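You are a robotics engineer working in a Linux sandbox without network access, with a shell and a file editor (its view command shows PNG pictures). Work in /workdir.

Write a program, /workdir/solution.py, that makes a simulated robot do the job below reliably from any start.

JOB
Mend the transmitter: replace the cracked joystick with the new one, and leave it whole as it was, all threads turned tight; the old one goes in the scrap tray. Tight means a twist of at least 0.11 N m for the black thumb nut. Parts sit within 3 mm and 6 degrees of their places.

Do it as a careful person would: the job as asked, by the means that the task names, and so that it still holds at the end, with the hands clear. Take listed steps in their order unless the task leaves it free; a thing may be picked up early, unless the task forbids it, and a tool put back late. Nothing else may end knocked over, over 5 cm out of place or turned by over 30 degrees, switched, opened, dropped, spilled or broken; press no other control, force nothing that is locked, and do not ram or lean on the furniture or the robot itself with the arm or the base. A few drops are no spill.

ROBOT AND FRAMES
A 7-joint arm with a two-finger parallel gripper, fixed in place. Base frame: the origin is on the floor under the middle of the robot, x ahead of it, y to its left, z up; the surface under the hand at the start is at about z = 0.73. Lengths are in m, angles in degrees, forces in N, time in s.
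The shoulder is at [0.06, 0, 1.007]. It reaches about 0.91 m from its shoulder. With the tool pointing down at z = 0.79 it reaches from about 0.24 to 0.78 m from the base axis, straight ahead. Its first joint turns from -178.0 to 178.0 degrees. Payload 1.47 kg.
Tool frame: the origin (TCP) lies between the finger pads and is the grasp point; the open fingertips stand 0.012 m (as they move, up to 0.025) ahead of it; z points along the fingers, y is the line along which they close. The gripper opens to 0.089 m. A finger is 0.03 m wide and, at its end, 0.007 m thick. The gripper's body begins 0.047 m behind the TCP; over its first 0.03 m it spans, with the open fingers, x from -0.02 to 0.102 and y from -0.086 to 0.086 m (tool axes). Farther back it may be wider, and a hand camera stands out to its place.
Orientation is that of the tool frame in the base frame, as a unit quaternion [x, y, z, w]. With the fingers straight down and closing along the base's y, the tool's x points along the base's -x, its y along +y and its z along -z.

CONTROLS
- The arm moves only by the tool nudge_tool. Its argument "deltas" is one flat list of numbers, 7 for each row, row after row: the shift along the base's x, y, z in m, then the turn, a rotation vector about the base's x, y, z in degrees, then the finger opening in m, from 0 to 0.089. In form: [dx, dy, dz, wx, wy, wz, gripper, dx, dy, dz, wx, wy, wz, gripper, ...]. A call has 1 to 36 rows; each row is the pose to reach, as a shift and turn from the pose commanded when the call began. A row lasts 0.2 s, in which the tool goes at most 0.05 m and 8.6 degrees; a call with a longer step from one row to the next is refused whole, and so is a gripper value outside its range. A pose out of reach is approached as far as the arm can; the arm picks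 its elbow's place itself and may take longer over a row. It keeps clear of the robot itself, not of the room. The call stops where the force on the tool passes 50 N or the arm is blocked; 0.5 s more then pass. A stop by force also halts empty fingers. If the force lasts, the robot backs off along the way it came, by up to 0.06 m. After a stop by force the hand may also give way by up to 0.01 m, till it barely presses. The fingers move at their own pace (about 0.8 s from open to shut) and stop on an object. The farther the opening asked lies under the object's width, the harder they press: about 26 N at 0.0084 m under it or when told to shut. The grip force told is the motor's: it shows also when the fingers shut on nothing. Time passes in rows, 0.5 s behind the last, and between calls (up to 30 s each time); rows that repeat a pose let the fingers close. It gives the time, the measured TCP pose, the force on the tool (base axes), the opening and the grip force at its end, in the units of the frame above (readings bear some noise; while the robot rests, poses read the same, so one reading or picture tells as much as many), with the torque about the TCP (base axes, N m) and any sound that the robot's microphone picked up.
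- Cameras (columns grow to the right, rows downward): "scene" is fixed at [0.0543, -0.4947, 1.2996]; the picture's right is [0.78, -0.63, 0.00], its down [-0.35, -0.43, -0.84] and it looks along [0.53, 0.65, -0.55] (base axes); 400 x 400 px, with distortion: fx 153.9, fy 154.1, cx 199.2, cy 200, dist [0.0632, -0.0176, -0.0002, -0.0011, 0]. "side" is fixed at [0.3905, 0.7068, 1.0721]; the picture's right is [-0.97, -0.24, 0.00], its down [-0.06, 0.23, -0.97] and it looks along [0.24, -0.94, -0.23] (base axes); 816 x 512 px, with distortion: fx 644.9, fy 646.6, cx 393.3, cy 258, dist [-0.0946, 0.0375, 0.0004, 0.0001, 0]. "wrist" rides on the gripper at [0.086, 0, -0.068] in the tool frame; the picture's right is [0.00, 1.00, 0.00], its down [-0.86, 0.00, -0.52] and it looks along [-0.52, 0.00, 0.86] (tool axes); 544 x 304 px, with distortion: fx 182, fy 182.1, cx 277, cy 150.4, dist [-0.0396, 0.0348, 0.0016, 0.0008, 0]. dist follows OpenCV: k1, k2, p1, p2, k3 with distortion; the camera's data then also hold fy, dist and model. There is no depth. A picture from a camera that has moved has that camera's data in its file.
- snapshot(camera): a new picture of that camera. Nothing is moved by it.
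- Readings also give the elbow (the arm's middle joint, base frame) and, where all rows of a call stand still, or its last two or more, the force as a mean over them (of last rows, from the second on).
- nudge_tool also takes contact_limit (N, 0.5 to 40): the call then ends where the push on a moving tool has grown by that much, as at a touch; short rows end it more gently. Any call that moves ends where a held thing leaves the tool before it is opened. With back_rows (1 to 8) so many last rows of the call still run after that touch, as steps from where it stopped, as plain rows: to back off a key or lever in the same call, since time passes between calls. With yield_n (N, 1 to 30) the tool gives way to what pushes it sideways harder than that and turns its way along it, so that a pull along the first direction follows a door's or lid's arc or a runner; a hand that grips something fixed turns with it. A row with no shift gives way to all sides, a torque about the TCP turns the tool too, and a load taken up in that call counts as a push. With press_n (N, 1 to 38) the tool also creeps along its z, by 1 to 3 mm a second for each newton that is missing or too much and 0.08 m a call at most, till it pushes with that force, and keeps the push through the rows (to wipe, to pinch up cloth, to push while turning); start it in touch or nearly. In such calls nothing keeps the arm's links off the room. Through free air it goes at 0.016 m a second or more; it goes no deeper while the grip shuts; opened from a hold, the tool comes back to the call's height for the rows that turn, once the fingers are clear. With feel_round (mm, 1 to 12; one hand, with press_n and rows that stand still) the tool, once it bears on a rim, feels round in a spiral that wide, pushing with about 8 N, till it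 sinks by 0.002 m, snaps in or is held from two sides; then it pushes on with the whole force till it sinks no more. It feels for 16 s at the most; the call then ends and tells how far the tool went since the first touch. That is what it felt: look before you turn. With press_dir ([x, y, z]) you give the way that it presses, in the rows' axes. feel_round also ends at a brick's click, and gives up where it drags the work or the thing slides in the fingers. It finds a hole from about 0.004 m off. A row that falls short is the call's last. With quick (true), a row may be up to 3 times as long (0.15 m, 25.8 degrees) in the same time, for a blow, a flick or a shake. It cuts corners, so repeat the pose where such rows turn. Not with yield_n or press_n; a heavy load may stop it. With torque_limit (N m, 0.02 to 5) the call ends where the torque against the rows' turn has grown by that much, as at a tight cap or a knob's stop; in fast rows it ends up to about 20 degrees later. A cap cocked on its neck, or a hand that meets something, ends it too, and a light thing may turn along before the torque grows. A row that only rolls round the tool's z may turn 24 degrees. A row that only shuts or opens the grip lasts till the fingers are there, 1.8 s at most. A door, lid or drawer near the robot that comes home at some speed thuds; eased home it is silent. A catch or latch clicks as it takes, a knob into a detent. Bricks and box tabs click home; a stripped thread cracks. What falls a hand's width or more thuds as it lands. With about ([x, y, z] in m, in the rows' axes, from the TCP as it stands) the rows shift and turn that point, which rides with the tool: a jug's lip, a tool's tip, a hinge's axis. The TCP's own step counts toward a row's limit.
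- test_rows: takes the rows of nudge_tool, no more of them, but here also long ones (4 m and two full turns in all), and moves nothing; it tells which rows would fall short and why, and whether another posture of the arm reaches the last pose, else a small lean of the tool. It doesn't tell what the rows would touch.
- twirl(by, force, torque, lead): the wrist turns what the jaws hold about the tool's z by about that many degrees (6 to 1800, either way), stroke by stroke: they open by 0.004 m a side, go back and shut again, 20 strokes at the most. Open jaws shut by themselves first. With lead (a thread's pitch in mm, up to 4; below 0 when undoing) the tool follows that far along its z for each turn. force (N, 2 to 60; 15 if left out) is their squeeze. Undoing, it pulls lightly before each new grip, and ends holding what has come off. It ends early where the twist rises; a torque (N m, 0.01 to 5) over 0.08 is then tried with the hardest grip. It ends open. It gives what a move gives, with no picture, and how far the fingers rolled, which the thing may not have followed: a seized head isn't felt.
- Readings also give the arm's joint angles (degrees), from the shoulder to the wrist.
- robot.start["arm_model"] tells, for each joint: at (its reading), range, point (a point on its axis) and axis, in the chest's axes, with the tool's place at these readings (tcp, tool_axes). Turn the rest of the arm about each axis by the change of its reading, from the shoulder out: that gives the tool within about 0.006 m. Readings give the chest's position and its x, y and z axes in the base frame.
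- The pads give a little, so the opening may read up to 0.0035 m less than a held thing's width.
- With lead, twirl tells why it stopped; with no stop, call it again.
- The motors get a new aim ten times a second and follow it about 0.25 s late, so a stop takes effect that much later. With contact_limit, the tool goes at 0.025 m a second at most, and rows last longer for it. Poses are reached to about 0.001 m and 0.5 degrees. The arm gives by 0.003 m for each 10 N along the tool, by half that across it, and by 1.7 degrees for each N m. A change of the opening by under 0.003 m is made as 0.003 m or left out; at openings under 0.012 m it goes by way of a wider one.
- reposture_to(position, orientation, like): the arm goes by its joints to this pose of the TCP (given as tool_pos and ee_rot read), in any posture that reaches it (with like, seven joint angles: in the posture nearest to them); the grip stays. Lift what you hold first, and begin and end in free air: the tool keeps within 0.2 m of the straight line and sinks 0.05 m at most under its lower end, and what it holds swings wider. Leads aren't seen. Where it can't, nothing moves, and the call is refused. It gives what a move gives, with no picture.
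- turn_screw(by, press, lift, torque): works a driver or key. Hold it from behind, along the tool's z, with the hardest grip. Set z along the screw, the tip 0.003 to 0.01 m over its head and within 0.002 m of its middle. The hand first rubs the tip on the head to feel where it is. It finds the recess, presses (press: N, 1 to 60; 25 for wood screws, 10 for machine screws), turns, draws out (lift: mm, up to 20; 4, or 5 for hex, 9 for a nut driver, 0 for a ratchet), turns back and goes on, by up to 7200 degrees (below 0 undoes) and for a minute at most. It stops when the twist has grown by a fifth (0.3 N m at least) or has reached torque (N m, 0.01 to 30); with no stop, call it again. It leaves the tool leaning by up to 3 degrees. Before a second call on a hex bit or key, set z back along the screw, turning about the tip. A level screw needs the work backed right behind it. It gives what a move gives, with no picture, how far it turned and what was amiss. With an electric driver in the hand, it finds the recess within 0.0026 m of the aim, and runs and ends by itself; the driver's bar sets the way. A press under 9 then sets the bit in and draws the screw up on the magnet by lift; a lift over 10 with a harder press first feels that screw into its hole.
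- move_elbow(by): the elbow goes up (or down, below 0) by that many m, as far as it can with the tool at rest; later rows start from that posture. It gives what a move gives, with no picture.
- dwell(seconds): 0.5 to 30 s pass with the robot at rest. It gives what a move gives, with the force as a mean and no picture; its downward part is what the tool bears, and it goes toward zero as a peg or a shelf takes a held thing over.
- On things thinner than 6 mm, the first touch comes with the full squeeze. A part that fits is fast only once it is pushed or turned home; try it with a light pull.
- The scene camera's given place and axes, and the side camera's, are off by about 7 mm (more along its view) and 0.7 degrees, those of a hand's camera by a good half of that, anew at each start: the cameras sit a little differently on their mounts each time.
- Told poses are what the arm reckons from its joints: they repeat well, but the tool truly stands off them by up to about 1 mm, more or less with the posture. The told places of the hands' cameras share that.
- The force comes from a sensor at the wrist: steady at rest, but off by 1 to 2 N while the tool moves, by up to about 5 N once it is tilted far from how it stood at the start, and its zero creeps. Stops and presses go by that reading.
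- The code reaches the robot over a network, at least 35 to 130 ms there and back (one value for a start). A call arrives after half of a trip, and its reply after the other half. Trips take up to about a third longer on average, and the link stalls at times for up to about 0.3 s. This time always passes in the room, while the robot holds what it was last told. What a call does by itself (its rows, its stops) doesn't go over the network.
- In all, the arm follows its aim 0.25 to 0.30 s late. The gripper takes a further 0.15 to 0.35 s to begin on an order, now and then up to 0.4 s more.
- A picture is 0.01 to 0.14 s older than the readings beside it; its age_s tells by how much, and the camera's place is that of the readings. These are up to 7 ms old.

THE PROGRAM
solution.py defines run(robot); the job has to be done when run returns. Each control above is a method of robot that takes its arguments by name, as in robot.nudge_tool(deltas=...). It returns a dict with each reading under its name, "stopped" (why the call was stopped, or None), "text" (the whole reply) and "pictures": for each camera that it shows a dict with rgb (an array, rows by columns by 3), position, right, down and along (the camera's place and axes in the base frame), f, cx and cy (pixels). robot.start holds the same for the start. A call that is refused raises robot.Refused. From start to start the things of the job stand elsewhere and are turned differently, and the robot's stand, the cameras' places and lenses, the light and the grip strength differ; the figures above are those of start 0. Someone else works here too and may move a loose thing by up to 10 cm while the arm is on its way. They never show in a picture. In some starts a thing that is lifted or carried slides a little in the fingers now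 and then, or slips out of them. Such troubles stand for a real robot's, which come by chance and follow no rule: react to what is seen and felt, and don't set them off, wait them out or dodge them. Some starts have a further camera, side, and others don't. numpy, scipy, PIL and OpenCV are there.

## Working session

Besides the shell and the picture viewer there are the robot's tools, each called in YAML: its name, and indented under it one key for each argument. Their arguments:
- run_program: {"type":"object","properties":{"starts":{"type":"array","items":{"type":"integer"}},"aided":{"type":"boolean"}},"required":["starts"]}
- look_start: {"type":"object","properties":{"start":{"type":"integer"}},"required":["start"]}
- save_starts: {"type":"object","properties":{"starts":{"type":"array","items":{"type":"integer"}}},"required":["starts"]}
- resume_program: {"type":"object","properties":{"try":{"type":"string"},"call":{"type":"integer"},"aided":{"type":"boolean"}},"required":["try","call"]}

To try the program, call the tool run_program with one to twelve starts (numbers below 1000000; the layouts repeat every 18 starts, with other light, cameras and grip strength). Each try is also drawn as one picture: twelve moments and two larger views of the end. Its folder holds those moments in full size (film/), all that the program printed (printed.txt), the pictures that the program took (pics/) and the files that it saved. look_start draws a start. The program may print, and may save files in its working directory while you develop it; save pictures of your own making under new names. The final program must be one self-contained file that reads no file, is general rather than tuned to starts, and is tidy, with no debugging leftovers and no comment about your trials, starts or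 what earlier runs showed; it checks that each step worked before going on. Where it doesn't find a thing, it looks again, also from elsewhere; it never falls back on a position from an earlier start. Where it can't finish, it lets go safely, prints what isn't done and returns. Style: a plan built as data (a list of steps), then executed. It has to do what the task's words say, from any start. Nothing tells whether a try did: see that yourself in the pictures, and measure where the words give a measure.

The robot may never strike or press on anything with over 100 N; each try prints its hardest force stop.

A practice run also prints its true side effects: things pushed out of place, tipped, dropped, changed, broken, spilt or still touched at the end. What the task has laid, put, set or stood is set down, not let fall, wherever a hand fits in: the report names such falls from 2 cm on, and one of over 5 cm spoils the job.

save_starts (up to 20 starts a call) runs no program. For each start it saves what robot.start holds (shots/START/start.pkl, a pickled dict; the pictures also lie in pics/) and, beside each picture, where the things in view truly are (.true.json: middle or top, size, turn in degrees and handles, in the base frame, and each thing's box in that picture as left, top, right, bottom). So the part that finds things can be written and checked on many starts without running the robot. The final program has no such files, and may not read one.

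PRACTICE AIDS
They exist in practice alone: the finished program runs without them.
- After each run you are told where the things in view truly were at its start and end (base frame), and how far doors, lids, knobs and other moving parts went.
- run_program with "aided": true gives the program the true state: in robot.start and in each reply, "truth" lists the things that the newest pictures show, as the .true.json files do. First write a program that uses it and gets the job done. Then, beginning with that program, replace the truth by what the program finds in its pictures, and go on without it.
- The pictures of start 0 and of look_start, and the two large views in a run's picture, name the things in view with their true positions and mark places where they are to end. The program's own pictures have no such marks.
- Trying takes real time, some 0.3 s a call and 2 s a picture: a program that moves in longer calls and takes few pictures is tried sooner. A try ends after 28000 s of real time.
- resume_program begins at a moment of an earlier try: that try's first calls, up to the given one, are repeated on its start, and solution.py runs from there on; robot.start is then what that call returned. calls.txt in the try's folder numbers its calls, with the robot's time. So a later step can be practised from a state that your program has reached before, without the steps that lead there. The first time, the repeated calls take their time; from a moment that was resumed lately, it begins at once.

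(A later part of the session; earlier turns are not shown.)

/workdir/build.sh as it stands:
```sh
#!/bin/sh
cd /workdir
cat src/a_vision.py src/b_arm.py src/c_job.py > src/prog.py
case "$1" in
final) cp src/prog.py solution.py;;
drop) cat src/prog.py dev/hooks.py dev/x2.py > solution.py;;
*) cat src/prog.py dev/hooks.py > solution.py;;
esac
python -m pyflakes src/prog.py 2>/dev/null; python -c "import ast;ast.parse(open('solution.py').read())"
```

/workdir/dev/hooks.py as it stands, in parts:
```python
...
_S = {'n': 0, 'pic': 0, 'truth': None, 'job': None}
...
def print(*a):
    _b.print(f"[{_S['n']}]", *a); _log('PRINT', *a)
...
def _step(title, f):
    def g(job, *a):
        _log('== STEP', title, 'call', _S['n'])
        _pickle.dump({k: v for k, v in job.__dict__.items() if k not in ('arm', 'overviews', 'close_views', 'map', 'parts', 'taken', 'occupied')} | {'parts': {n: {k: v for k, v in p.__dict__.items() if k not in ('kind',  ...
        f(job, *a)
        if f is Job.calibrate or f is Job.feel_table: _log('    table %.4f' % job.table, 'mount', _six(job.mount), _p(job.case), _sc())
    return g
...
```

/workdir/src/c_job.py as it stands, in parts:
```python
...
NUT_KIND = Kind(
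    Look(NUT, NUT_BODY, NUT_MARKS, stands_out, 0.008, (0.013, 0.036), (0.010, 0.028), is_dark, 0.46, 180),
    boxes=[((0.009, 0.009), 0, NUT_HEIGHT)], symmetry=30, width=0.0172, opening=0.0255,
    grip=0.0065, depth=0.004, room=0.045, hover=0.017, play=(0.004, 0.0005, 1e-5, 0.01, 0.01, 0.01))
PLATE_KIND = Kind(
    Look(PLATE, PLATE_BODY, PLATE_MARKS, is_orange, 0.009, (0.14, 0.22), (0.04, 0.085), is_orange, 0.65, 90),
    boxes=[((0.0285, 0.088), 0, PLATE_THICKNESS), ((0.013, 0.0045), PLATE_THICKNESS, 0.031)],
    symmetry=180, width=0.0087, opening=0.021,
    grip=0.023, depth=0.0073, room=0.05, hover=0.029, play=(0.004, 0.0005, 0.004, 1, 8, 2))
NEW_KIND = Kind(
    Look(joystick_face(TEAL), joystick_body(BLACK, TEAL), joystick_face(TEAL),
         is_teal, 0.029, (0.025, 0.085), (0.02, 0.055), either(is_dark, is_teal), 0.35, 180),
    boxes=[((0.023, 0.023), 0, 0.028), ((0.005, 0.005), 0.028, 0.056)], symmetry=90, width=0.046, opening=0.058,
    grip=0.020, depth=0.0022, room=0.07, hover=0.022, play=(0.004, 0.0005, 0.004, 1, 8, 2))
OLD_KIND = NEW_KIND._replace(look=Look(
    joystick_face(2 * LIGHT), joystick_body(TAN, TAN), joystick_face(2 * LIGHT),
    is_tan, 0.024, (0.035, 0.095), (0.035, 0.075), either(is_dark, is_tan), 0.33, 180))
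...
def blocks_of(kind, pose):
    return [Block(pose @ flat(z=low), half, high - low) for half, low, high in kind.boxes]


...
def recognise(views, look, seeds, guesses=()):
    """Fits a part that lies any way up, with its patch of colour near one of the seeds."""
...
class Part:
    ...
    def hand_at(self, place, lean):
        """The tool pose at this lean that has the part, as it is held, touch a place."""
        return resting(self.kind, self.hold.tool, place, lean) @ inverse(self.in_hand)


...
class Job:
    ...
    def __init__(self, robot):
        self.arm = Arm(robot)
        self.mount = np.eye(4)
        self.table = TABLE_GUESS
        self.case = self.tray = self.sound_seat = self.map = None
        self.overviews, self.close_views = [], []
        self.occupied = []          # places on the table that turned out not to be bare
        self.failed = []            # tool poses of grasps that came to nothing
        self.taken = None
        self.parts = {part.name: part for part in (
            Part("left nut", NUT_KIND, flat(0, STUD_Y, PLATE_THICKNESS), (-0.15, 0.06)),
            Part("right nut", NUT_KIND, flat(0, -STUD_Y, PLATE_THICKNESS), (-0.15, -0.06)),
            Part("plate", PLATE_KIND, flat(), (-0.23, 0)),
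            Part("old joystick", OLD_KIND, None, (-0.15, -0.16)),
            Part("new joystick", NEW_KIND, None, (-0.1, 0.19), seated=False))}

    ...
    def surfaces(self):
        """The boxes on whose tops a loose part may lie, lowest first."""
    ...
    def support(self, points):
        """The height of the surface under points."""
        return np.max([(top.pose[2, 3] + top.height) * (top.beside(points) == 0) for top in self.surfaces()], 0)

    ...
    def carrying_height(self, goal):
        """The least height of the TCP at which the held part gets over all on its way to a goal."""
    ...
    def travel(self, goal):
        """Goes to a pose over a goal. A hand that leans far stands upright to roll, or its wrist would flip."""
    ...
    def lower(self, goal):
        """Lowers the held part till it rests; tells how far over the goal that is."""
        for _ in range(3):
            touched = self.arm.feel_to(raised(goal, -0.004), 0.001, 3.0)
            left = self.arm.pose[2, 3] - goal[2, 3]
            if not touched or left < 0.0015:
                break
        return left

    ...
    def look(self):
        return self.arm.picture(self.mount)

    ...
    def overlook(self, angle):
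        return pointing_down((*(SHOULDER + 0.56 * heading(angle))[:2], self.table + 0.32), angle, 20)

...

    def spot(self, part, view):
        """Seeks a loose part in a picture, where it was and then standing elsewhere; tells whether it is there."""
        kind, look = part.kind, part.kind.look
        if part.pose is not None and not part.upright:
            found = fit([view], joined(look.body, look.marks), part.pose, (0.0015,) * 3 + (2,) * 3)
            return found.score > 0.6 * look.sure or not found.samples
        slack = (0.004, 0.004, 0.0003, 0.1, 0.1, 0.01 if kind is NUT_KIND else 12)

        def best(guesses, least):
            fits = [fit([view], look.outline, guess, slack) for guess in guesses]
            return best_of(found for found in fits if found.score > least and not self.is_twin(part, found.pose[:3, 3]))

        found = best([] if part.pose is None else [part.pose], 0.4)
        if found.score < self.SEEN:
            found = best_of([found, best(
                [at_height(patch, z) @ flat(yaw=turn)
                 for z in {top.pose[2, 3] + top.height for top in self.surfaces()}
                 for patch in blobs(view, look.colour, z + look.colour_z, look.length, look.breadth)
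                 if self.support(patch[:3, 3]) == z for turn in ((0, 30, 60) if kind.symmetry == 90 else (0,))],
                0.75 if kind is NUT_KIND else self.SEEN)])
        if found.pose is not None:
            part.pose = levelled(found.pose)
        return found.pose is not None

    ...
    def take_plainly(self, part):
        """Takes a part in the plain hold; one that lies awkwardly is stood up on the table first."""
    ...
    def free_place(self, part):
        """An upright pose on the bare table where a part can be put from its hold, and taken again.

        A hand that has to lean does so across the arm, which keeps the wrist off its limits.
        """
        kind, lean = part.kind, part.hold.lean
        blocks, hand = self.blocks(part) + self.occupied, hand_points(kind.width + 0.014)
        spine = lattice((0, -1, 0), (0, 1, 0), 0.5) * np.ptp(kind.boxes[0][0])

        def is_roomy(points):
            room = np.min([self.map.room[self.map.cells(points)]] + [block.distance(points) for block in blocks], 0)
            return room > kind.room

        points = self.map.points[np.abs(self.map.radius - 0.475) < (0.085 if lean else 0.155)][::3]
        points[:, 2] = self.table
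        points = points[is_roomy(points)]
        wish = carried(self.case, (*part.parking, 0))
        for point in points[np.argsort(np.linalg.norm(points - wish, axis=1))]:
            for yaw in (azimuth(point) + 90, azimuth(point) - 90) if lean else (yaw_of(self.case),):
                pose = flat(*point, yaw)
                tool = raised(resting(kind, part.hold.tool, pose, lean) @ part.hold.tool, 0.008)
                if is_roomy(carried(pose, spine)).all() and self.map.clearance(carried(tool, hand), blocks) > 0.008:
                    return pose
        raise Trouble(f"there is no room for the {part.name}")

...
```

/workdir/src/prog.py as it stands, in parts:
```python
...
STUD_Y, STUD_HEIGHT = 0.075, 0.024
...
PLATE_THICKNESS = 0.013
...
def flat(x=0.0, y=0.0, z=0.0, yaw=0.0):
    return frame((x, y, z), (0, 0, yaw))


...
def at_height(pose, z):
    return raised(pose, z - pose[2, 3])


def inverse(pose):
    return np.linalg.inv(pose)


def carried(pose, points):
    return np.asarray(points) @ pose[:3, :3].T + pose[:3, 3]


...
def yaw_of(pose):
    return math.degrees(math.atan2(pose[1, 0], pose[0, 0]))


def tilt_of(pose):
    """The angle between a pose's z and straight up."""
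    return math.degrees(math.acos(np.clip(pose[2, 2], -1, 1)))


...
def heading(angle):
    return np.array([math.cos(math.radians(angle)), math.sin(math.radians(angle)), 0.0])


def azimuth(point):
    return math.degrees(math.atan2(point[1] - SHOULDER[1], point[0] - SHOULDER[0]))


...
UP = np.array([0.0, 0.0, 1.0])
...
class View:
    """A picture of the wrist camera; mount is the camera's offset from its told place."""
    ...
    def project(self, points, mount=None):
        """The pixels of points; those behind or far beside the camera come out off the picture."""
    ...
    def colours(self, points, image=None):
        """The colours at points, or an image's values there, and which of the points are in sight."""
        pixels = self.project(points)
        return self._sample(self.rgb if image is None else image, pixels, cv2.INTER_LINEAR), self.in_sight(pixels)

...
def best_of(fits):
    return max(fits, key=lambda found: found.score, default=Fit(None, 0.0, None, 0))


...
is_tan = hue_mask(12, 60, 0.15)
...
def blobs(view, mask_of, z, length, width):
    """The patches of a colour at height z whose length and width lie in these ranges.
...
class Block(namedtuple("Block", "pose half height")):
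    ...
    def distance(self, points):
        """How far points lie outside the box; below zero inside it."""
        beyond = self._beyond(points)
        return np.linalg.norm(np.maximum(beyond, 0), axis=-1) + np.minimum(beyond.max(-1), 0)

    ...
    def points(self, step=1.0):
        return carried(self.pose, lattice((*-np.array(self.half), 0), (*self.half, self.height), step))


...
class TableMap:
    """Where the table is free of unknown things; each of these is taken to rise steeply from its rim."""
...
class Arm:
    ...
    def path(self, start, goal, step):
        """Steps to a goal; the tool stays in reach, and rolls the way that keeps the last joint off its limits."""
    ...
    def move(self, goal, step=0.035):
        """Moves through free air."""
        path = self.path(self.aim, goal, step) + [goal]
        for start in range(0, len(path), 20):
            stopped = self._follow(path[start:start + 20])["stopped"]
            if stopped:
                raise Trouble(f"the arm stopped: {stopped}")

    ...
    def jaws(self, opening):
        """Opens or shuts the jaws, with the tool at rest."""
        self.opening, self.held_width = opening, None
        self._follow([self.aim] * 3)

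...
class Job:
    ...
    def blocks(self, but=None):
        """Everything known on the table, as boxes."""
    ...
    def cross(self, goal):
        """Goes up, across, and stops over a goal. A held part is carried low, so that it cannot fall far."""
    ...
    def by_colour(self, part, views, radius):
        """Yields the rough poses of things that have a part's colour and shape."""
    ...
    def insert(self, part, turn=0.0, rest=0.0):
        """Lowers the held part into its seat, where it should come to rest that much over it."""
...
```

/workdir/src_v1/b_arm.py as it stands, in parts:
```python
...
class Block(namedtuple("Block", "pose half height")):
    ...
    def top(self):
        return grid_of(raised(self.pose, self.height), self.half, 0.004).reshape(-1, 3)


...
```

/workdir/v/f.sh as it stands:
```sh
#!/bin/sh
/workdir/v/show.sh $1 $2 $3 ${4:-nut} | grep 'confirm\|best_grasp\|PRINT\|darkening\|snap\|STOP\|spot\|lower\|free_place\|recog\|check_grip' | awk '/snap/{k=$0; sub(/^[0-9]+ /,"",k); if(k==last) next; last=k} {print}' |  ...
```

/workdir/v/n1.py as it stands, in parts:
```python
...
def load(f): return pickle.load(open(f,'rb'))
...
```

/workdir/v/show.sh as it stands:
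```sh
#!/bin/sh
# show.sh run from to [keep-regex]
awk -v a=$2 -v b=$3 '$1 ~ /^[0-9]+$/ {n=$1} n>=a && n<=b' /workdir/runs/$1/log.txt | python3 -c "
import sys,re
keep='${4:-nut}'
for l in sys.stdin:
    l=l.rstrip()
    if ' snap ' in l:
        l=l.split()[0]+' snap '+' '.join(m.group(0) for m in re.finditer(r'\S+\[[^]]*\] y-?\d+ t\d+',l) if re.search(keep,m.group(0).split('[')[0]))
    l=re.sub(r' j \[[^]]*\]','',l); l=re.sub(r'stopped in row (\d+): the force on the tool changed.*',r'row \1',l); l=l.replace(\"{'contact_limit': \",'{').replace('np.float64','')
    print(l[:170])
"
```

```bash
cd /workdir; python - <<'E'
def sub(f, a, b, n=1):
    s=open(f).read(); assert s.count(a)==n, (f, a, s.count(a)); open(f,'w').write(s.replace(a,b))
C='src/c_job.py'
sub(C, '''            Part("left nut", NUT_KIND, flat(0, STUD_Y, PLATE_THICKNESS), (-0.15, 0.06)),
            Part("right nut", NUT_KIND, flat(0, -STUD_Y, PLATE_THICKNESS), (-0.15, -0.06)),
            Part("plate", PLATE_KIND, flat(), (-0.23, 0)),
            Part("old joystick", OLD_KIND, None, (-0.15, -0.16)),
            Part("new joystick", NEW_KIND, None, (-0.1, 0.19), seated=False))}''', '''            Part("left nut", NUT_KIND, flat(0, STUD_Y, PLATE_THICKNESS), flat(-0.15, 0.075)),
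            Part("right nut", NUT_KIND, flat(0, -STUD_Y, PLATE_THICKNESS), flat(-0.15, -0.075)),
            Part("plate", PLATE_KIND, flat(), flat(-0.22, yaw=90)),
            Part("old joystick", OLD_KIND, None, flat(-0.15, -0.17)),
            Part("new joystick", NEW_KIND, None, flat(-0.1, 0.19), seated=False))}''')
sub(C, '''        wish = carried(self.case, (*part.parking, 0))
        for point in points[np.argsort(np.linalg.norm(points - wish, axis=1))]:
            for yaw in (azimuth(point) + 90, azimuth(point) - 90) if lean else (yaw_of(self.case),):''', '''        wish = self.case @ part.parking
        for point in points[np.argsort(np.linalg.norm(points - wish[:3, 3], axis=1))]:
            for yaw in (azimuth(point) + 90, azimuth(point) - 90) if lean else (yaw_of(wish),):''')
E
cat > dev/x6.py <<'E'

# ======== experiment: let the plate fall on its way, many times ========
_rng = np.random.default_rng(int(_time.time() * 1e3) % 2 ** 31)
def _fall(job, name):
    part = job.parts[name]
    job.take_plainly(part)
    if _S.get('fell'):
        _S['fell'] = False; _b.print('  back after', _S['n'] - _S['n0']); return
    job.travel(part.hand_at(job.case, 0))
    pose = job.free_place(part)
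    f = _rng.uniform(0.05, 0.62)
    goal = part.hand_at(pose, 0)
    h = job.carrying_height(goal)
    job.arm.move(at_height(job.arm.aim, h))
    way = job.arm.path(job.arm.aim, at_height(goal, h), 0.004)
    tool = way[int(f * len(way))]
    job.arm.move(tool)
    job.arm.jaws(0.03); job.arm.jaws(0.0); _S['fell'] = True; _S['n0'] = _S['n']
    job.arm.move(job.overlook(azimuth(job.case[:3, 3]))); job.look()
    t = [x for x in _S['truth'] if 'plate' in x['name']][0]
    l = inverse(job.case) @ tool
    _b.print('drop x %.0f y %.0f yaw %.0f -> tilt %s' % (l[0, 3] * 1e3, l[1, 3] * 1e3, yaw_of(l), t.get('tilt', 0)), end=' ')
    if t.get('tilt', 0) > 100: raise SystemExit
    job.taken = None; part.pose, part.lost = tool @ part.in_hand, True
    job.take_plainly(part)
    _S['fell'] = False; _b.print('  back after', _S['n'] - _S['n0'])
PLAN = PLAN[:7] + [('fall', _step('fall', _fall), 'plate')] * 8 + [PLAN[7]]
ATTEMPTS = 2
_run1 = run
def run(robot):
    try: _run1(robot)
    except SystemExit: _b.print('FLIPPED')
E
./build.sh; cat src/prog.py dev/hooks.py dev/x6.py > solution.py
```

```text
(no output)
```

run_program:
  starts: [7,12,3,9]
  aided: true

```text
start 7: the program ran to its end; ended at 1202 s after 467 calls; force stops 0; side effects: none; picture: runs/030_start7/film.png
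truly, at the start (base frame, m): new joystick middle [0.54, 0.266, 0.758], turned -17.0 degrees; joystick middle [0.622, 0.052, 0.782], turned -90.0 degrees; orange face plate middle [0.622, 0.09, 0.785], turned -90.0 degrees; black thumb nut middle [0.622, 0.165, 0.789], turned -90.0 degrees; black thumb nut middle [0.622, 0.015, 0.789], turned -90.0 degrees; cracked joystick middle [0.622, 0.128, 0.782], turned -90.0 degrees; scrap tray inside top [0.562, -0.142, 0.733], turned -87.0 degrees; grey transmitter middle [0.616, 0.09, 0.765], turned -90.0 degrees; scrap tray middle [0.562, -0.142, 0.742], turned -87.0 degrees
truly, at the end (base frame, m): new joystick middle [0.54, 0.266, 0.758], turned -17.0 degrees; joystick middle [0.621, 0.052, 0.782], turned -90.0 degrees; orange face plate middle [0.4, 0.09, 0.745], turned 0.0 degrees; black thumb nut middle [0.474, 0.17, 0.736], turned 112.0 degrees; black thumb nut middle [0.476, 0.015, 0.736], turned 113.0 degrees; cracked joystick middle [0.622, 0.128, 0.782], turned -90.0 degrees; scrap tray inside top [0.562, -0.142, 0.733], turned -87.0 degrees; grey transmitter middle [0.616, 0.09, 0.765], turned -90.0 degrees; scrap tray middle [0.562, -0.142, 0.742], turned -87.0 degrees
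drop x -48 y -0 yaw 19 -> tilt 11   back after 37
drop x -123 y -1 yaw 50 -> tilt 20   back after 36
drop x -127 y -1 yaw 52 -> tilt 20   back after 40
drop x -24 y -0 yaw 10 -> tilt 45   back after 41
drop x -23 y -0 yaw 10 -> tilt 44   back after 40
drop x -122 y -0 yaw 50 -> tilt 21   back after 39
drop x -40 y -0 yaw 16 -> tilt 17   back after 40
drop x -32 y -0 yaw 13 -> tilt 43   back after 37
[467] done: the transmitter is mended

start 12: the program ran to its end; ended at 1099 s after 441 calls; force stops 0; side effects: none; picture: runs/030_start12/film.png
truly, at the start (base frame, m): new joystick middle [0.657, 0.227, 0.758], turned 131.0 degrees; joystick middle [0.622, -0.098, 0.782], turned -90.0 degrees; orange face plate middle [0.622, -0.06, 0.785], turned -90.0 degrees; black thumb nut middle [0.622, 0.015, 0.789], turned -90.0 degrees; black thumb nut middle [0.622, -0.135, 0.789], turned -90.0 degrees; cracked joystick middle [0.622, -0.022, 0.782], turned -90.0 degrees; scrap tray inside top [0.632, -0.298, 0.733], turned -77.0 degrees; grey transmitter middle [0.616, -0.06, 0.765], turned -90.0 degrees; scrap tray middle [0.632, -0.298, 0.742], turned -77.0 degrees; transmitter leaflet middle [0.849, -0.145, 0.863], turned -80.0 degrees
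truly, at the end (base frame, m): new joystick middle [0.657, 0.227, 0.758], turned 131.0 degrees; joystick middle [0.622, -0.097, 0.782], turned -90.0 degrees; orange face plate middle [0.4, -0.055, 0.745], turned 0.0 degrees; black thumb nut middle [0.467, 0.022, 0.736], turned 104.0 degrees; black thumb nut middle [0.458, -0.138, 0.736], turned 116.0 degrees; cracked joystick middle [0.622, -0.021, 0.782], turned -90.0 degrees; scrap tray inside top [0.632, -0.298, 0.733], turned -77.0 degrees; grey transmitter middle [0.616, -0.059, 0.765], turned -90.0 degrees; scrap tray middle [0.632, -0.298, 0.742], turned -77.0 degrees
drop x -100 y 2 yaw 40 -> tilt 18   back after 36
drop x -103 y 3 yaw 42 -> tilt 7   back after 36
drop x -120 y 2 yaw 48 -> tilt 21   back after 37
drop x -24 y 1 yaw 10 -> tilt 45   back after 37
drop x -56 y 1 yaw 23 -> tilt 9   back after 36
drop x -72 y 1 yaw 29 -> tilt 0   back after 37
drop x -104 y 2 yaw 42 -> tilt 19   back after 36
drop x -80 y 2 yaw 32 -> tilt 5   back after 36
[441] done: the transmitter is mended

start 3: the program ran to its end; ended at 1115 s after 442 calls; force stops 0; side effects: none; picture: runs/030_start3/film.png
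truly, at the start (base frame, m): new joystick middle [0.711, -0.179, 0.758], turned -110.0 degrees; joystick middle [0.547, -0.403, 0.782], turned -135.0 degrees; orange face plate middle [0.574, -0.376, 0.785], turned -135.0 degrees; black thumb nut middle [0.627, -0.323, 0.789], turned -135.0 degrees; black thumb nut middle [0.521, -0.429, 0.789], turned -135.0 degrees; cracked joystick middle [0.601, -0.349, 0.782], turned -135.0 degrees; scrap tray inside top [0.353, -0.447, 0.733], turned -159.0 degrees; grey transmitter middle [0.57, -0.372, 0.765], turned -135.0 degrees; scrap tray middle [0.353, -0.447, 0.742], turned -159.0 degrees
truly, at the end (base frame, m): new joystick middle [0.711, -0.179, 0.758], turned -110.0 degrees; joystick middle [0.546, -0.403, 0.782], turned -135.0 degrees; orange face plate middle [0.415, -0.22, 0.745], turned -45.0 degrees; black thumb nut middle [0.518, -0.213, 0.736], turned 66.0 degrees; black thumb nut middle [0.404, -0.318, 0.736], turned 74.0 degrees; cracked joystick middle [0.6, -0.349, 0.782], turned -135.0 degrees; scrap tray inside top [0.353, -0.447, 0.733], turned -159.0 degrees; grey transmitter middle [0.569, -0.372, 0.765], turned -135.0 degrees; scrap tray middle [0.353, -0.447, 0.742], turned -159.0 degrees
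drop x -115 y -1 yaw 47 -> tilt 20   back after 36
drop x -139 y -2 yaw 56 -> tilt 18   back after 36
drop x -104 y -1 yaw 42 -> tilt 1   back after 41
drop x -92 y -1 yaw 37 -> tilt 7   back after 36
drop x -128 y -2 yaw 51 -> tilt 19   back after 36
drop x -111 y -1 yaw 45 -> tilt 14   back after 36
drop x -116 y -2 yaw 47 -> tilt 19   back after 36
drop x -40 y -0 yaw 16 -> tilt 18   back after 37
[442] done: the transmitter is mended

start 9: the program ran to its end; ended at 1130 s after 454 calls; force stops 0; side effects: none; picture: runs/030_start9/film.png
truly, at the start (base frame, m): new joystick middle [0.513, -0.289, 0.758], turned 171.0 degrees; joystick middle [0.441, -0.509, 0.782], turned -135.0 degrees; orange face plate middle [0.468, -0.482, 0.785], turned -135.0 degrees; black thumb nut middle [0.521, -0.429, 0.789], turned -135.0 degrees; black thumb nut middle [0.415, -0.535, 0.789], turned -135.0 degrees; cracked joystick middle [0.495, -0.455, 0.782], turned -135.0 degrees; scrap tray inside top [0.25, -0.704, 0.733], turned -135.0 degrees; grey transmitter middle [0.464, -0.478, 0.765], turned -135.0 degrees
truly, at the end (base frame, m): new joystick middle [0.513, -0.289, 0.758], turned 171.0 degrees; joystick middle [0.441, -0.509, 0.782], turned -135.0 degrees; orange face plate middle [0.31, -0.326, 0.745], turned -45.0 degrees; black thumb nut middle [0.417, -0.308, 0.738], turned 1.0 degrees; black thumb nut middle [0.286, -0.409, 0.736], turned 72.0 degrees; cracked joystick middle [0.496, -0.456, 0.782], turned -135.0 degrees; scrap tray inside top [0.25, -0.704, 0.733], turned -135.0 degrees; grey transmitter middle [0.464, -0.478, 0.765], turned -135.0 degrees; scrap tray middle [0.25, -0.704, 0.742], turned -135.0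 degrees
drop x -88 y -1 yaw 36 -> tilt 9   back after 36
drop x -28 y -0 yaw 11 -> tilt 35   back after 37
drop x -40 y -0 yaw 16 -> tilt 17   back after 40
drop x -55 y -0 yaw 23 -> tilt 9   back after 41
drop x -76 y -1 yaw 31 -> tilt 0   back after 37
drop x -95 y -1 yaw 39 -> tilt 0   back after 37
drop x -104 y -1 yaw 42 -> tilt 0   back after 37
drop x -88 y -1 yaw 35 -> tilt 0   back after 41
[454] done: the transmitter is mended
```

```bash
cd /workdir; grep -n "snap" runs/029_start1/log.txt | awk -F: '{print $2}' | awk '$1>=224 && $1<=245 {printf "%s ", $1}'; cat > v/q2.py <<'E'
import sys,pickle; sys.path.insert(0,'src')
from prog import *
import cv2
out=[]
for n in (224,228):
    d=pickle.load(open('runs/029_start1/p%03d.pkl'%n,'rb'))
    v=View(d['pic'],d['gap'],d['mount'])
    im=np.clip(v.rgb,0,255).astype(np.uint8)[...,::-1]
    m=(is_tan(v.rgb)*255).astype(np.uint8)
    out.append(np.hstack([im,np.dstack([m]*3)]))
cv2.imwrite('v/q1.png',np.vstack(out))
E
python v/q2.py
```

```text
224 226 228 230 232 236 238 240 242 244 
```

View /workdir/v/q1.png

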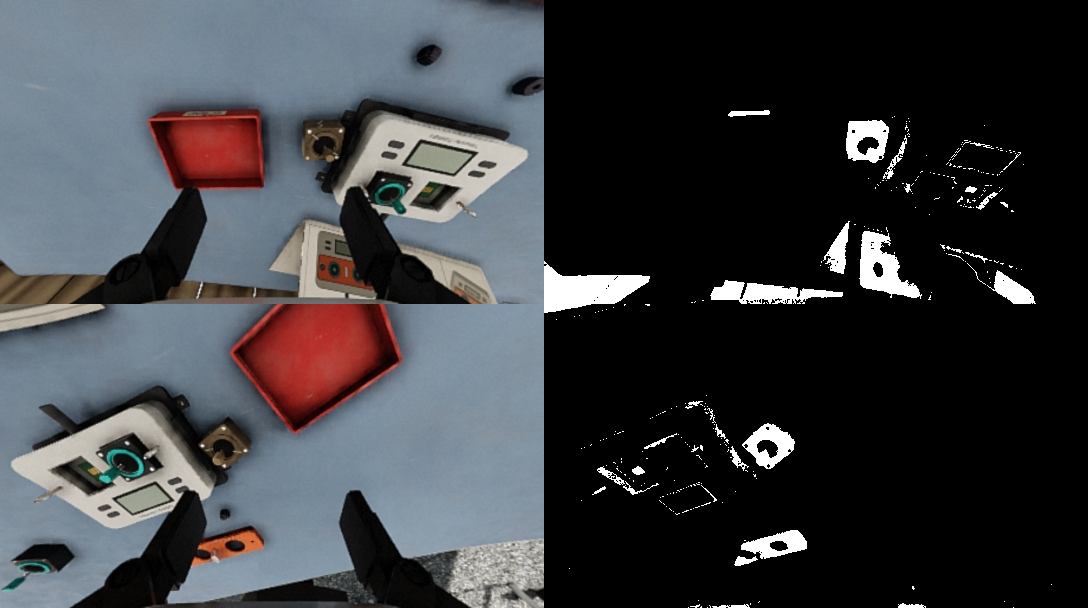

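```bash
cd /workdir; python - <<'E'
def sub(f, a, b, n=1):
    s=open(f).read(); assert s.count(a)==n, (f, a, s.count(a)); open(f,'w').write(s.replace(a,b))
C='src/c_job.py'
sub(C, '''            found = best_of([found, best(
                [at_height(patch, z) @ flat(yaw=turn)
                 for z in {top.pose[2, 3] + top.height for top in self.surfaces()}
                 for patch in blobs(view, look.colour, z + look.colour_z, look.length, look.breadth)
                 if self.support(patch[:3, 3]) == z for turn in ((0, 30, 60) if kind.symmetry == 90 else (0,))],
                0.75 if kind is NUT_KIND else self.SEEN)])
''', '''            found = best_of([found, best(self.upright_guesses(part, view), 0.75 if kind is NUT_KIND else self.SEEN)])
''')
sub(C, '''    def spot(self, part, view):''', '''    def upright_guesses(self, part, view):
        """The poses in which a part would stand with its patch of colour where a picture shows one."""
        look = part.kind.look
        return [at_height(patch, z) @ flat(yaw=turn)
                for z in {top.pose[2, 3] + top.height for top in self.surfaces()}
                for patch in blobs(view, look.colour, z + look.colour_z, look.length, look.breadth)
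                if self.support(patch[:3, 3]) == z for turn in ((0, 30, 60) if part.kind.symmetry == 90 else (0,))]

    def spot(self, part, view):''')
sub(C, '''        for _ in range(3):
            rough = recognise(views, look, seeds) if len(seeds) else best_of([])
''', '''        guesses = [pose for view in views for pose in self.upright_guesses(part, view)]
        for _ in range(3):
            guesses = [pose for pose in guesses if np.any(blocks_of(part.kind, pose)[0].distance(seeds) < 0)]
            rough = recognise(views, look, seeds, guesses) if len(seeds) else best_of([])
''')
E
./build.sh; ls runs/029_start1/state*; grep "STEP" runs/029_start1/log.txt | head -10; awk '$2=="snap" && $1<22 {printf "%s ", $1}' runs/029_start1/log.txt
```

```text
runs/029_start1/state000.pkl
runs/029_start1/state004.pkl
runs/029_start1/state010.pkl
runs/029_start1/state016.pkl
runs/029_start1/state029.pkl
runs/029_start1/state054.pkl
runs/029_start1/state073.pkl
runs/029_start1/state152.pkl
runs/029_start1/state168.pkl
runs/029_start1/state179.pkl
runs/029_start1/state220.pkl
runs/029_start1/state329.pkl
runs/029_start1/state376.pkl
runs/029_start1/state397.pkl
runs/029_start1/state418.pkl
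runs/029_start1/state445.pkl
runs/029_start1/state487.pkl
runs/029_start1/state503.pkl
runs/029_start1/state519.pkl
== STEP find the transmitter call 0
== STEP map the table call 4
== STEP feel the table's height call 10
== STEP calibrate the camera and tell the cracked joystick call 16
== STEP find the new joystick and the tray call 29
== STEP take the left nut off call 29
== STEP take the right nut off call 54
== STEP take the right nut off call 73
== STEP take the face plate off call 152
== STEP put the cracked joystick in the tray call 168
4 6 8 10 19 21 
```

```bash
cd /workdir; cat > v/q3.py <<'E'
import sys,pickle,time; sys.path.insert(0,'src')
from prog import *
R='runs/029_start1/'
def V(n,mount=None):
    d=pickle.load(open(R+'p%03d.pkl'%n,'rb')); return View(d['pic'],d['gap'],d['mount'] if mount is None else mount)
class Rb: start=dict(finger_gap=.08,tool_pos=[0,0,0],ee_rot=[0,1,0,0],stopped=None)
j=Job(Rb); s=pickle.load(open(R+'state220.pkl','rb'))
for n,d in s.pop('parts').items(): j.parts[n].__dict__.update(d)
j.__dict__.update(s); j.overviews=[V(n,j.mount) for n in (6,8,10)]; j.map=TableMap(j.overviews,j.table,j.blocks())
p=j.parts['old joystick']; t=time.time()
for pose in j.by_colour(p,[V(n) for n in (224,226,228,230,232)],.2): print(np.round(pose[:3,3]*1e3),tilt_of(pose),time.time()-t)
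E
python v/q3.py; ./build.sh drop
```

```text
[ 347. -551.  730.] 0.4120171998404464 10.392603158950806
[ 364. -533.  739.] 46.695911970609714 19.029484748840332
[ 366. -535.  740.] 48.44002831388885 27.807814836502075
```

run_program:
  starts: [20,23,26,29,32,35]
  aided: true

```text
start 20: the program ran to its end; ended at 1001 s after 246 calls; force stops 0; side effects: none; picture: runs/031_start20/film.png
truly, at the start (base frame, m): new joystick middle [0.765, -0.304, 0.758], turned -97.0 degrees; joystick middle [0.583, -0.439, 0.782], turned -135.0 degrees; orange face plate middle [0.609, -0.412, 0.785], turned -135.0 degrees; black thumb nut middle [0.662, -0.359, 0.789], turned -135.0 degrees; black thumb nut middle [0.556, -0.465, 0.789], turned -135.0 degrees; cracked joystick middle [0.636, -0.385, 0.782], turned -135.0 degrees; scrap tray inside top [0.353, -0.549, 0.733], turned -145.0 degrees; grey transmitter middle [0.605, -0.407, 0.765], turned -135.0 degrees; scrap tray middle [0.353, -0.549, 0.742], turned -145.0 degrees
truly, at the end (base frame, m): new joystick middle [0.637, -0.385, 0.782], turned 45.0 degrees; joystick middle [0.582, -0.438, 0.782], turned -135.0 degrees; orange face plate middle [0.609, -0.411, 0.785], turned -135.0 degrees; black thumb nut middle [0.663, -0.359, 0.789], turned 44.0 degrees; black thumb nut middle [0.556, -0.464, 0.789], turned 65.0 degrees; cracked joystick middle [0.351, -0.545, 0.761], turned 125.0 degrees; scrap tray inside top [0.353, -0.549, 0.733], turned -145.0 degrees; grey transmitter middle [0.605, -0.407, 0.765], turned -135.0 degrees; scrap tray middle [0.353, -0.549, 0.742], turned -145.0 degrees; transmitter leaflet middle [0.764, -0.565, 0.863], turned -137.0 degrees
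[230] the left nut bears a twist of 0.18 N m
[245] the right nut bears a twist of 0.19 N m
[246] done: the transmitter is mended

start 23: the program ran to its end; ended at 1450 s after 469 calls; force stops 0; side effects: none; picture: runs/031_start23/film.png
truly, at the start (base frame, m): new joystick middle [0.515, 0.095, 0.758], turned 169.0 degrees; joystick middle [0.622, -0.098, 0.782], turned -90.0 degrees; orange face plate middle [0.622, -0.06, 0.785], turned -90.0 degrees; black thumb nut middle [0.622, 0.015, 0.789], turned -90.0 degrees; black thumb nut middle [0.622, -0.135, 0.789], turned -90.0 degrees; cracked joystick middle [0.622, -0.022, 0.782], turned -90.0 degrees; scrap tray inside top [0.56, -0.37, 0.733], turned -119.0 degrees; scrap tray middle [0.56, -0.37, 0.742], turned -119.0 degrees; grey transmitter middle [0.616, -0.06, 0.765], turned -90.0 degrees; transmitter leaflet middle [0.871, -0.175, 0.863], turned -77.0 degrees
truly, at the end (base frame, m): new joystick middle [0.622, -0.022, 0.782], turned -91.0 degrees; joystick middle [0.621, -0.098, 0.782], turned -91.0 degrees; orange face plate middle [0.622, -0.06, 0.785], turned 89.0 degrees; black thumb nut middle [0.623, 0.015, 0.789], turned 106.0 degrees; black thumb nut middle [0.621, -0.135, 0.789], turned -107.0 degrees; cracked joystick middle [0.564, -0.365, 0.761], turned -29.0 degrees; scrap tray inside top [0.567, -0.366, 0.733], turned -119.0 degrees; grey transmitter middle [0.616, -0.06, 0.765], turned -91.0 degrees; transmitter leaflet middle [0.871, -0.175, 0.863], turned -77.0 degrees; scrap tray middle [0.567, -0.366, 0.742], turned -119.0 degrees
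[103] trouble: the part slipped out of the fingers
[164] DEV DROP old joystick (524.7 -306.0 839.3 y-29.3 t0.5)
[166] trouble: the part slipped out of the fingers
[292] DEV DROP right nut (524.8 -135.5 831.2 y-16.2 t0.1)
[294] trouble: the part slipped out of the fingers
[403] trouble: the right nut slid in the fingers
[458] the left nut bears a twist of 0.20 N m
[468] the right nut bears a twist of 0.18 N m
[469] done: the transmitter is mended

start 26: the program ran to its end; ended at 1440 s after 471 calls; force stops 0; side effects: none; picture: runs/031_start26/film.png
truly, at the start (base frame, m): new joystick middle [0.678, -0.358, 0.758], turned -99.0 degrees; joystick middle [0.512, -0.509, 0.782], turned -135.0 degrees; orange face plate middle [0.539, -0.482, 0.785], turned -135.0 degrees; black thumb nut middle [0.592, -0.429, 0.789], turned -135.0 degrees; black thumb nut middle [0.486, -0.535, 0.789], turned -135.0 degrees; cracked joystick middle [0.566, -0.455, 0.782], turned -135.0 degrees; scrap tray inside top [0.354, -0.612, 0.733], turned -115.0 degrees; grey transmitter middle [0.534, -0.478, 0.765], turned -135.0 degrees; scrap tray middle [0.354, -0.612, 0.742], turned -115.0 degrees
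truly, at the end (base frame, m): new joystick middle [0.566, -0.456, 0.782], turned 44.0 degrees; joystick middle [0.511, -0.508, 0.782], turned -136.0 degrees; orange face plate middle [0.539, -0.483, 0.785], turned -136.0 degrees; black thumb nut middle [0.592, -0.43, 0.789], turned 66.0 degrees; black thumb nut middle [0.485, -0.535, 0.789], turned 52.0 degrees; cracked joystick middle [0.333, -0.605, 0.761], turned 66.0 degrees; scrap tray inside top [0.35, -0.613, 0.733], turned -114.0 degrees; grey transmitter middle [0.534, -0.478, 0.765], turned -136.0 degrees; scrap tray middle [0.35, -0.613, 0.742], turned -114.0 degrees; transmitter leaflet middle [0.781, -0.573, 0.863], turned -136.0 degrees
[86] DEV DROP plate (539.5 -482.0 851.7 y-45.2 t0.1)
[88] trouble: the part slipped out of the fingers
[125] trouble: the part slipped out of the fingers
[161] DEV DROP old joystick (463.4 -521.2 861.7 y13.3 t0.3)
[163] trouble: the part slipped out of the fingers
[209] trouble: the old joystick came to rest on something
[216] trouble: the old joystick came to rest on something
[223] trouble: the old joystick came to rest on something
[235] trouble: the old joystick came to rest on something
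[275] trouble: the part slipped out of the fingers
[451] the left nut bears a twist of 0.18 N m
[470] the right nut bears a twist of 0.18 N m
[471] done: the transmitter is mended

start 29: the program ran to its end; ended at 1232 s after 382 calls; force stops 0; side effects: none; picture: runs/031_start29/film.png
truly, at the start (base frame, m): new joystick middle [0.499, -0.217, 0.758], turned -120.0 degrees; joystick middle [0.476, -0.545, 0.782], turned -135.0 degrees; orange face plate middle [0.503, -0.518, 0.785], turned -135.0 degrees; black thumb nut middle [0.556, -0.465, 0.789], turned -135.0 degrees; black thumb nut middle [0.45, -0.571, 0.789], turned -135.0 degrees; cracked joystick middle [0.53, -0.491, 0.782], turned -135.0 degrees; scrap tray inside top [0.235, -0.648, 0.733], turned -117.0 degrees; scrap tray middle [0.235, -0.648, 0.742], turned -117.0 degrees; grey transmitter middle [0.499, -0.513, 0.765], turned -135.0 degrees
truly, at the end (base frame, m): new joystick middle [0.53, -0.492, 0.782], turned -46.0 degrees; joystick middle [0.476, -0.544, 0.782], turned -136.0 degrees; orange face plate middle [0.504, -0.518, 0.785], turned 44.0 degrees; black thumb nut middle [0.557, -0.465, 0.789], turned 73.0 degrees; black thumb nut middle [0.45, -0.57, 0.789], turned -53.0 degrees; cracked joystick middle [0.24, -0.638, 0.761], turned 63.0 degrees; scrap tray inside top [0.235, -0.648, 0.733], turned -117.0 degrees; grey transmitter middle [0.499, -0.514, 0.765], turned -136.0 degrees; scrap tray middle [0.235, -0.648, 0.742], turned -117.0 degrees
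[69] DEV DROP right nut (390.5 -506.0 832.8 y17.1 t0.2)
[71] trouble: the part slipped out of the fingers
[207] DEV DROP left nut (558.5 -464.1 832.1 y-17.9 t0.2)
[209] trouble: the part slipped out of the fingers
[361] the left nut bears a twist of 0.19 N m
[381] the right nut bears a twist of 0.18 N m
[382] done: the transmitter is mended

start 32: the program ran to its end; ended at 1216 s after 366 calls; force stops 0; side effects: none; picture: runs/031_start32/film.png
truly, at the start (base frame, m): new joystick middle [0.46, 0.116, 0.758], turned 12.0 degrees; joystick middle [0.622, -0.098, 0.782], turned -90.0 degrees; orange face plate middle [0.622, -0.06, 0.785], turned -90.0 degrees; black thumb nut middle [0.622, 0.015, 0.789], turned -90.0 degrees; black thumb nut middle [0.622, -0.135, 0.789], turned -90.0 degrees; cracked joystick middle [0.622, -0.022, 0.782], turned -90.0 degrees; scrap tray inside top [0.682, -0.316, 0.733], turned -66.0 degrees; grey transmitter middle [0.616, -0.06, 0.765], turned -90.0 degrees; scrap tray middle [0.682, -0.316, 0.742], turned -66.0 degrees
truly, at the end (base frame, m): new joystick middle [0.623, -0.022, 0.782], turned 0.0 degrees; joystick middle [0.621, -0.098, 0.782], turned -91.0 degrees; orange face plate middle [0.622, -0.06, 0.785], turned 89.0 degrees; black thumb nut middle [0.623, 0.015, 0.789], turned 103.0 degrees; black thumb nut middle [0.621, -0.135, 0.789], turned 169.0 degrees; cracked joystick middle [0.674, -0.296, 0.761], turned 114.0 degrees; scrap tray inside top [0.682, -0.316, 0.733], turned -66.0 degrees; grey transmitter middle [0.616, -0.06, 0.765], turned -91.0 degrees; transmitter leaflet middle [0.886, -0.049, 0.863], turned -89.0 degrees; scrap tray middle [0.682, -0.316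, 0.742], turned -66.0 degrees
[134] DEV DROP new joystick (549.9 43.9 845.7 y62.1 t0.6)
[136] trouble: the part slipped out of the fingers
[264] DEV DROP right nut (522.9 -135.1 832.5 y-16.1 t0.1)
[266] trouble: the part slipped out of the fingers
[355] the left nut bears a twist of 0.20 N m
[365] the right nut bears a twist of 0.19 N m
[366] done: the transmitter is mended

start 35: the program ran to its end; ended at 1477 s after 479 calls; force stops 0; side effects: none; picture: runs/031_start35/film.png
truly, at the start (base frame, m): new joystick middle [0.639, -0.453, 0.758], turned -118.0 degrees; joystick middle [0.441, -0.509, 0.782], turned -135.0 degrees; orange face plate middle [0.468, -0.482, 0.785], turned -135.0 degrees; black thumb nut middle [0.521, -0.429, 0.789], turned -135.0 degrees; black thumb nut middle [0.415, -0.535, 0.789], turned -135.0 degrees; cracked joystick middle [0.495, -0.455, 0.782], turned -135.0 degrees; scrap tray inside top [0.343, -0.662, 0.733], turned -162.0 degrees; grey transmitter middle [0.464, -0.478, 0.765], turned -135.0 degrees
truly, at the end (base frame, m): new joystick middle [0.495, -0.456, 0.782], turned -46.0 degrees; joystick middle [0.44, -0.509, 0.782], turned -136.0 degrees; orange face plate middle [0.468, -0.482, 0.785], turned -136.0 degrees; black thumb nut middle [0.521, -0.43, 0.789], turned 31.0 degrees; black thumb nut middle [0.414, -0.535, 0.789], turned -150.0 degrees; cracked joystick middle [0.337, -0.643, 0.761], turned 108.0 degrees; scrap tray inside top [0.343, -0.662, 0.733], turned -162.0 degrees; grey transmitter middle [0.464, -0.478, 0.765], turned -136.0 degrees; scrap tray middle [0.343, -0.662, 0.742], turned -162.0 degrees; transmitter leaflet middle [0.687, -0.631, 0.863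], turned -140.0 degrees
[67] DEV DROP right nut (344.3 -464.9 831.8 y9.6 t0.2)
[69] trouble: the part slipped out of the fingers
[161] DEV DROP plate (417.5 -425.5 860.3 y-15.1 t0.3)
[163] trouble: the part slipped out of the fingers
[236] DEV DROP new joystick (508.8 -384.9 845.1 y14.6 t0.5)
[238] trouble: the part slipped out of the fingers
[457] the left nut bears a twist of 0.23 N m
[478] the right nut bears a twist of 0.20 N m
[479] done: the transmitter is mended
```

```bash
cd /workdir; v/f.sh 031_start32 136 175 new | cut -c1-120 | head -8; awk '$2=="snap" && $1>136 && $1<175 {printf "%s ", $1}' runs/031_start32/log.txt; echo; v/f.sh 031_start26 160 262 'crack' | cut -c1-130 | head -50
```

```text
PRINT trouble: the part slipped out of the fingers
140 snap new_joy[559, 108, 730] y-77 t90
    recognise 0.54 579 (564.5 80.5 752.1 y-11.0 t89.8) 10s
    recognise 0.51 796 (564.5 80.1 752.9 y-36.5 t89.2) 10s
    confirm ('new joystick', True, 'from', '(564.5 80.5 752.1 y-11.0 t89.8)')
    best_grasp ('new joystick', 180, 'lean', 70, 'ends 0', 'cost 3.3', '(559.2 103.7 765.4 y103.1 t19.2)', 'clr 10.0')
    spot ('new joystick', True_, '(564.5 80.1 752.9 y143.5 t89.2)', ([0.77], 1))
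    spot ('new joystick', True_, '(564.5 80.1 752.9 y143.5 t89.2)', ([0.68], 1))
140 144 146 148 150 152 156 158 160 162 164 168 170 
PRINT DEV DROP old joystick (463.4 -521.2 861.7 y13.3 t0.3)
PRINT trouble: the part slipped out of the fingers
169 snap cracked_joy[471, -654, 730] y-84 t90
    recognise 0.57 339 (482.2 -627.7 752.3 y-59.6 t89.3) 10s
    recognise 0.47 661 (483.0 -627.1 753.7 y-29.9 t90.1) 9s
    confirm ('old joystick', True, 'from', '(482.2 -627.7 752.3 y-59.6 t89.3)')
    best_grasp ('old joystick', 180, 'lean', 70, 'ends 50', 'cost 6.3', '(477.9 -639.7 764.9 y-112.3 t29.9)', 'clr 8.2')
    spot ('old joystick', True_, '(483.0 -627.1 753.7 y150.1 t90.1)', ([0.43], 1))
    spot ('old joystick', True_, '(483.0 -627.1 753.7 y150.1 t90.1)', ([0.49], 1))
    free_place (295.0 -470.0 730.8 y26.6 t0.0)
205 snap cracked_joy[320, -457, 791] y-153 t47
207 nudge {3.0} t712 (297.8 -469.1 773.9 y27.0 t70.0) g 0.046 F [0.9, 0.6, -0.2] Tz -0.03  STOP row 7
208 nudge {3.0} t714 (297.8 -469.1 773.9 y27.0 t70.0) g 0.046 F [0.9, 0.6, 0.0] Tz -0.03  STOP row 3
209 nudge {3.0} t715 (297.7 -469.1 773.9 y27.0 t70.0) g 0.046 F [0.9, 0.5, 0.0] Tz -0.02  STOP row 3
    lower 8.2
PRINT trouble: the old joystick came to rest on something
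    free_place (220.0 -530.0 730.8 y16.8 t0.0)
212 snap cracked_joy[247, -522, 788] y-163 t47
214 nudge {3.0} t724 (223.4 -529.3 774.0 y16.3 t70.1) g 0.046 F [1.0, 0.8, -0.4] Tz -0.09  STOP row 7
215 nudge {3.0} t725 (223.3 -529.3 773.9 y16.4 t70.2) g 0.046 F [0.9, 0.9, -0.1] Tz -0.1  STOP row 3
216 nudge {3.0} t726 (223.3 -529.3 773.9 y16.1 t70.2) g 0.046 F [0.9, 0.8, -0.2] Tz -0.09  STOP row 3
    lower 8.2
PRINT trouble: the old joystick came to rest on something
    free_place (245.0 -390.0 730.8 y25.4 t0.0)
219 snap cracked_joy[270, -378, 788] y-154 t47
221 nudge {3.0} t736 (248.1 -388.4 773.9 y25.8 t70.1) g 0.046 F [1.0, 0.6, 0.0] Tz -0.02  STOP row 7
222 nudge {3.0} t737 (248.0 -388.4 773.9 y25.8 t70.1) g 0.046 F [0.8, 0.6, 0.0] Tz -0.03  STOP row 3
223 nudge {3.0} t738 (248.0 -388.4 773.9 y25.8 t70.1) g 0.046 F [0.9, 0.8, 0.0] Tz -0.05  STOP row 3
    lower 8.2
PRINT trouble: the old joystick came to rest on something
    free_place (130.0 -465.0 730.8 y-171.4 t0.0)
231 snap cracked_joy[101, -469, 789] y8 t47
233 nudge {3.0} t760 (127.0 -465.4 774.3 y-171.3 t69.9) g 0.046 F [-0.7, 0.0, 2.4] Tz -0.02  STOP row 7
234 nudge {3.0} t761 (127.1 -465.4 774.3 y-171.3 t69.9) g 0.046 F [-0.7, 0.1, 2.5] Tz -0.01  STOP row 4
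235 nudge {3.0} t763 (127.2 -465.4 774.3 y-171.3 t69.9) g 0.046 F [-0.7, 0.0, 2.6] Tz -0.02  STOP row 4
    lower 8.6
PRINT trouble: the old joystick came to rest on something
236 nudge {4.0} t764 (127.3 -465.3 774.3 y-171.1 t69.9) g 0.046 F [-0.6, 0.2, 2.5] Tz -0.02  STOP row 2
244 snap cracked_joy[125, -465, 730] y8 t0
    recognise 0.75 1061 (125.9 -465.3 730.0 y8.4 t0.5) 11s
```

```bash
cd /workdir; cat > v/q4.py <<'E'
import sys,pickle; sys.path.insert(0,'src')
from prog import *
import cv2
def crop(run,n,P,w=70,S=2.2):
    d=pickle.load(open('runs/%s/p%03d.pkl'%(run,n),'rb')); v=View(d['pic'],d['gap'],d['mount'])
    c=v.project(np.array([P]))[0]
    im=(255*(np.clip(v.rgb,0,255)/255)**.65).astype(np.uint8)[...,::-1]
    return cv2.resize(cv2.getRectSubPix(np.ascontiguousarray(im),(2*w,2*w),tuple(map(float,c))),None,fx=S,fy=S,interpolation=cv2.INTER_CUBIC)
a=np.hstack([crop('031_start32',n,(.56,.103,.753),56,2.5) for n in (156,158,160,162,164)])
ns=[int(l.split()[0]) for l in open('runs/031_start26/log.txt') if ' snap ' in l and 236<int(l.split()[0])<275][-8:-3]
b=np.hstack([crop('031_start26',n,(.125,-.465,.75),56,2.5) for n in ns])
cv2.imwrite('v/q1.png',np.vstack([a,b]))
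E
python v/q4.py
```

```text
(no output)
```

View /workdir/v/q1.png

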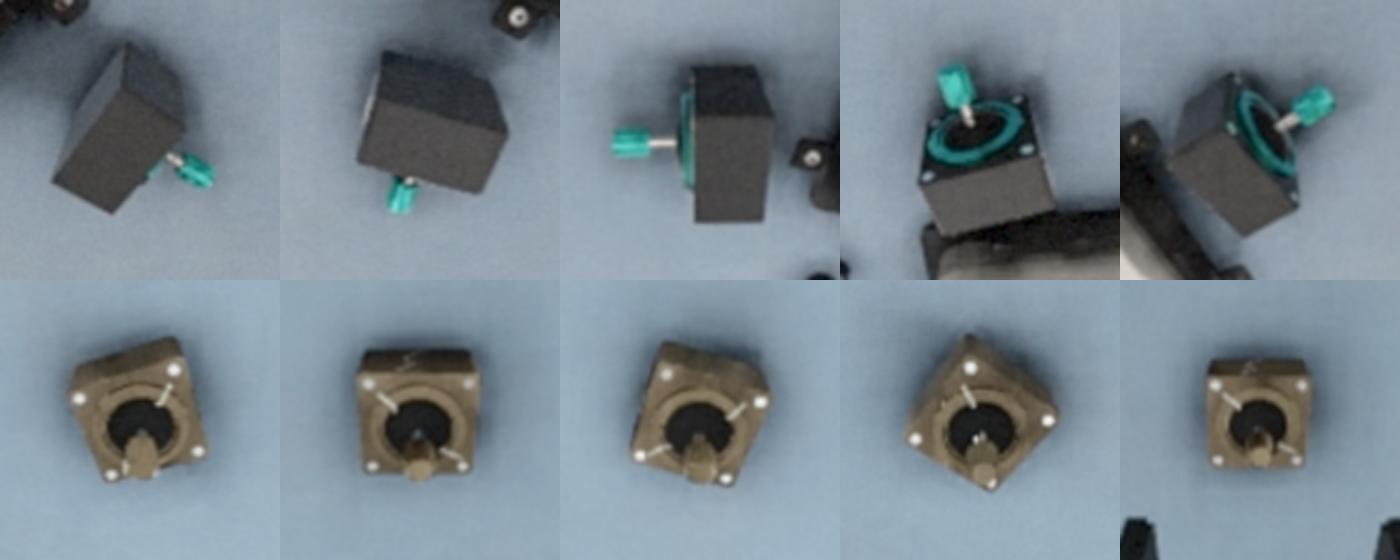

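```bash
cd /workdir; cat > v/q5.py <<'E'
import sys,pickle,glob; sys.path.insert(0,'src')
from prog import *
import cv2
# views of the new joystick's four sides (in its true frame), best available for each side
best={}
for f in sorted(glob.glob('runs/03[01]_start*/p*.pkl')+glob.glob('runs/029_start*/p*.pkl')+glob.glob('runs/024_start*/p*.pkl')):
    d=pickle.load(open(f,'rb'))
    eye=np.array(d['pic']['position'])
    for t in d['truth']:
        if t['name'] not in('new joystick','cracked joystick','joystick') or t.get('tilt',0)>3 or 'foot_top_z' not in t: continue
        c=np.array([*t['centre'][:2],t['foot_top_z'][0]+.016])
        if t['name']!='joystick' and not (t['foot_top_z'][0]<.735): continue
        v=None
        for k in range(4):
            n=heading(t['yaw']+90*k); p=c+.023*n+(.006*UP if t['name']=='joystick' else 0); e=eye-p; dist=np.linalg.norm(e); q=(e@n)/dist/dist
            if t['name']=='joystick' and any('plate' in x['name'] and x['centre'][2]>.78 for x in d['truth']): continue
            if q>best.get((t['name'],k),(0,))[0]:
                v=v or View(d['pic'],d['gap'],d['mount'])
                side=np.cross(UP,n)
                U,W=np.meshgrid(np.linspace(-.035,.035,280),np.linspace(.025,-.025,200))
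                rgb,seen=v.colours(p+U[...,None]*side+W[...,None]*UP)
                if seen[50:150,50:230].mean()>.98: best[(t['name'],k)]=(q,rgb)
rows=[np.hstack([best.get((nm,k),(0,np.zeros((200,280,3))))[1] for k in range(4)]) for nm in('new joystick','cracked joystick','joystick')]
cv2.imwrite('v/q1.png',(255*(np.clip(np.vstack(rows),0,255)/255)**.7).astype(np.uint8)[...,::-1])
E
python v/q5.py
```

```text
(no output)
```

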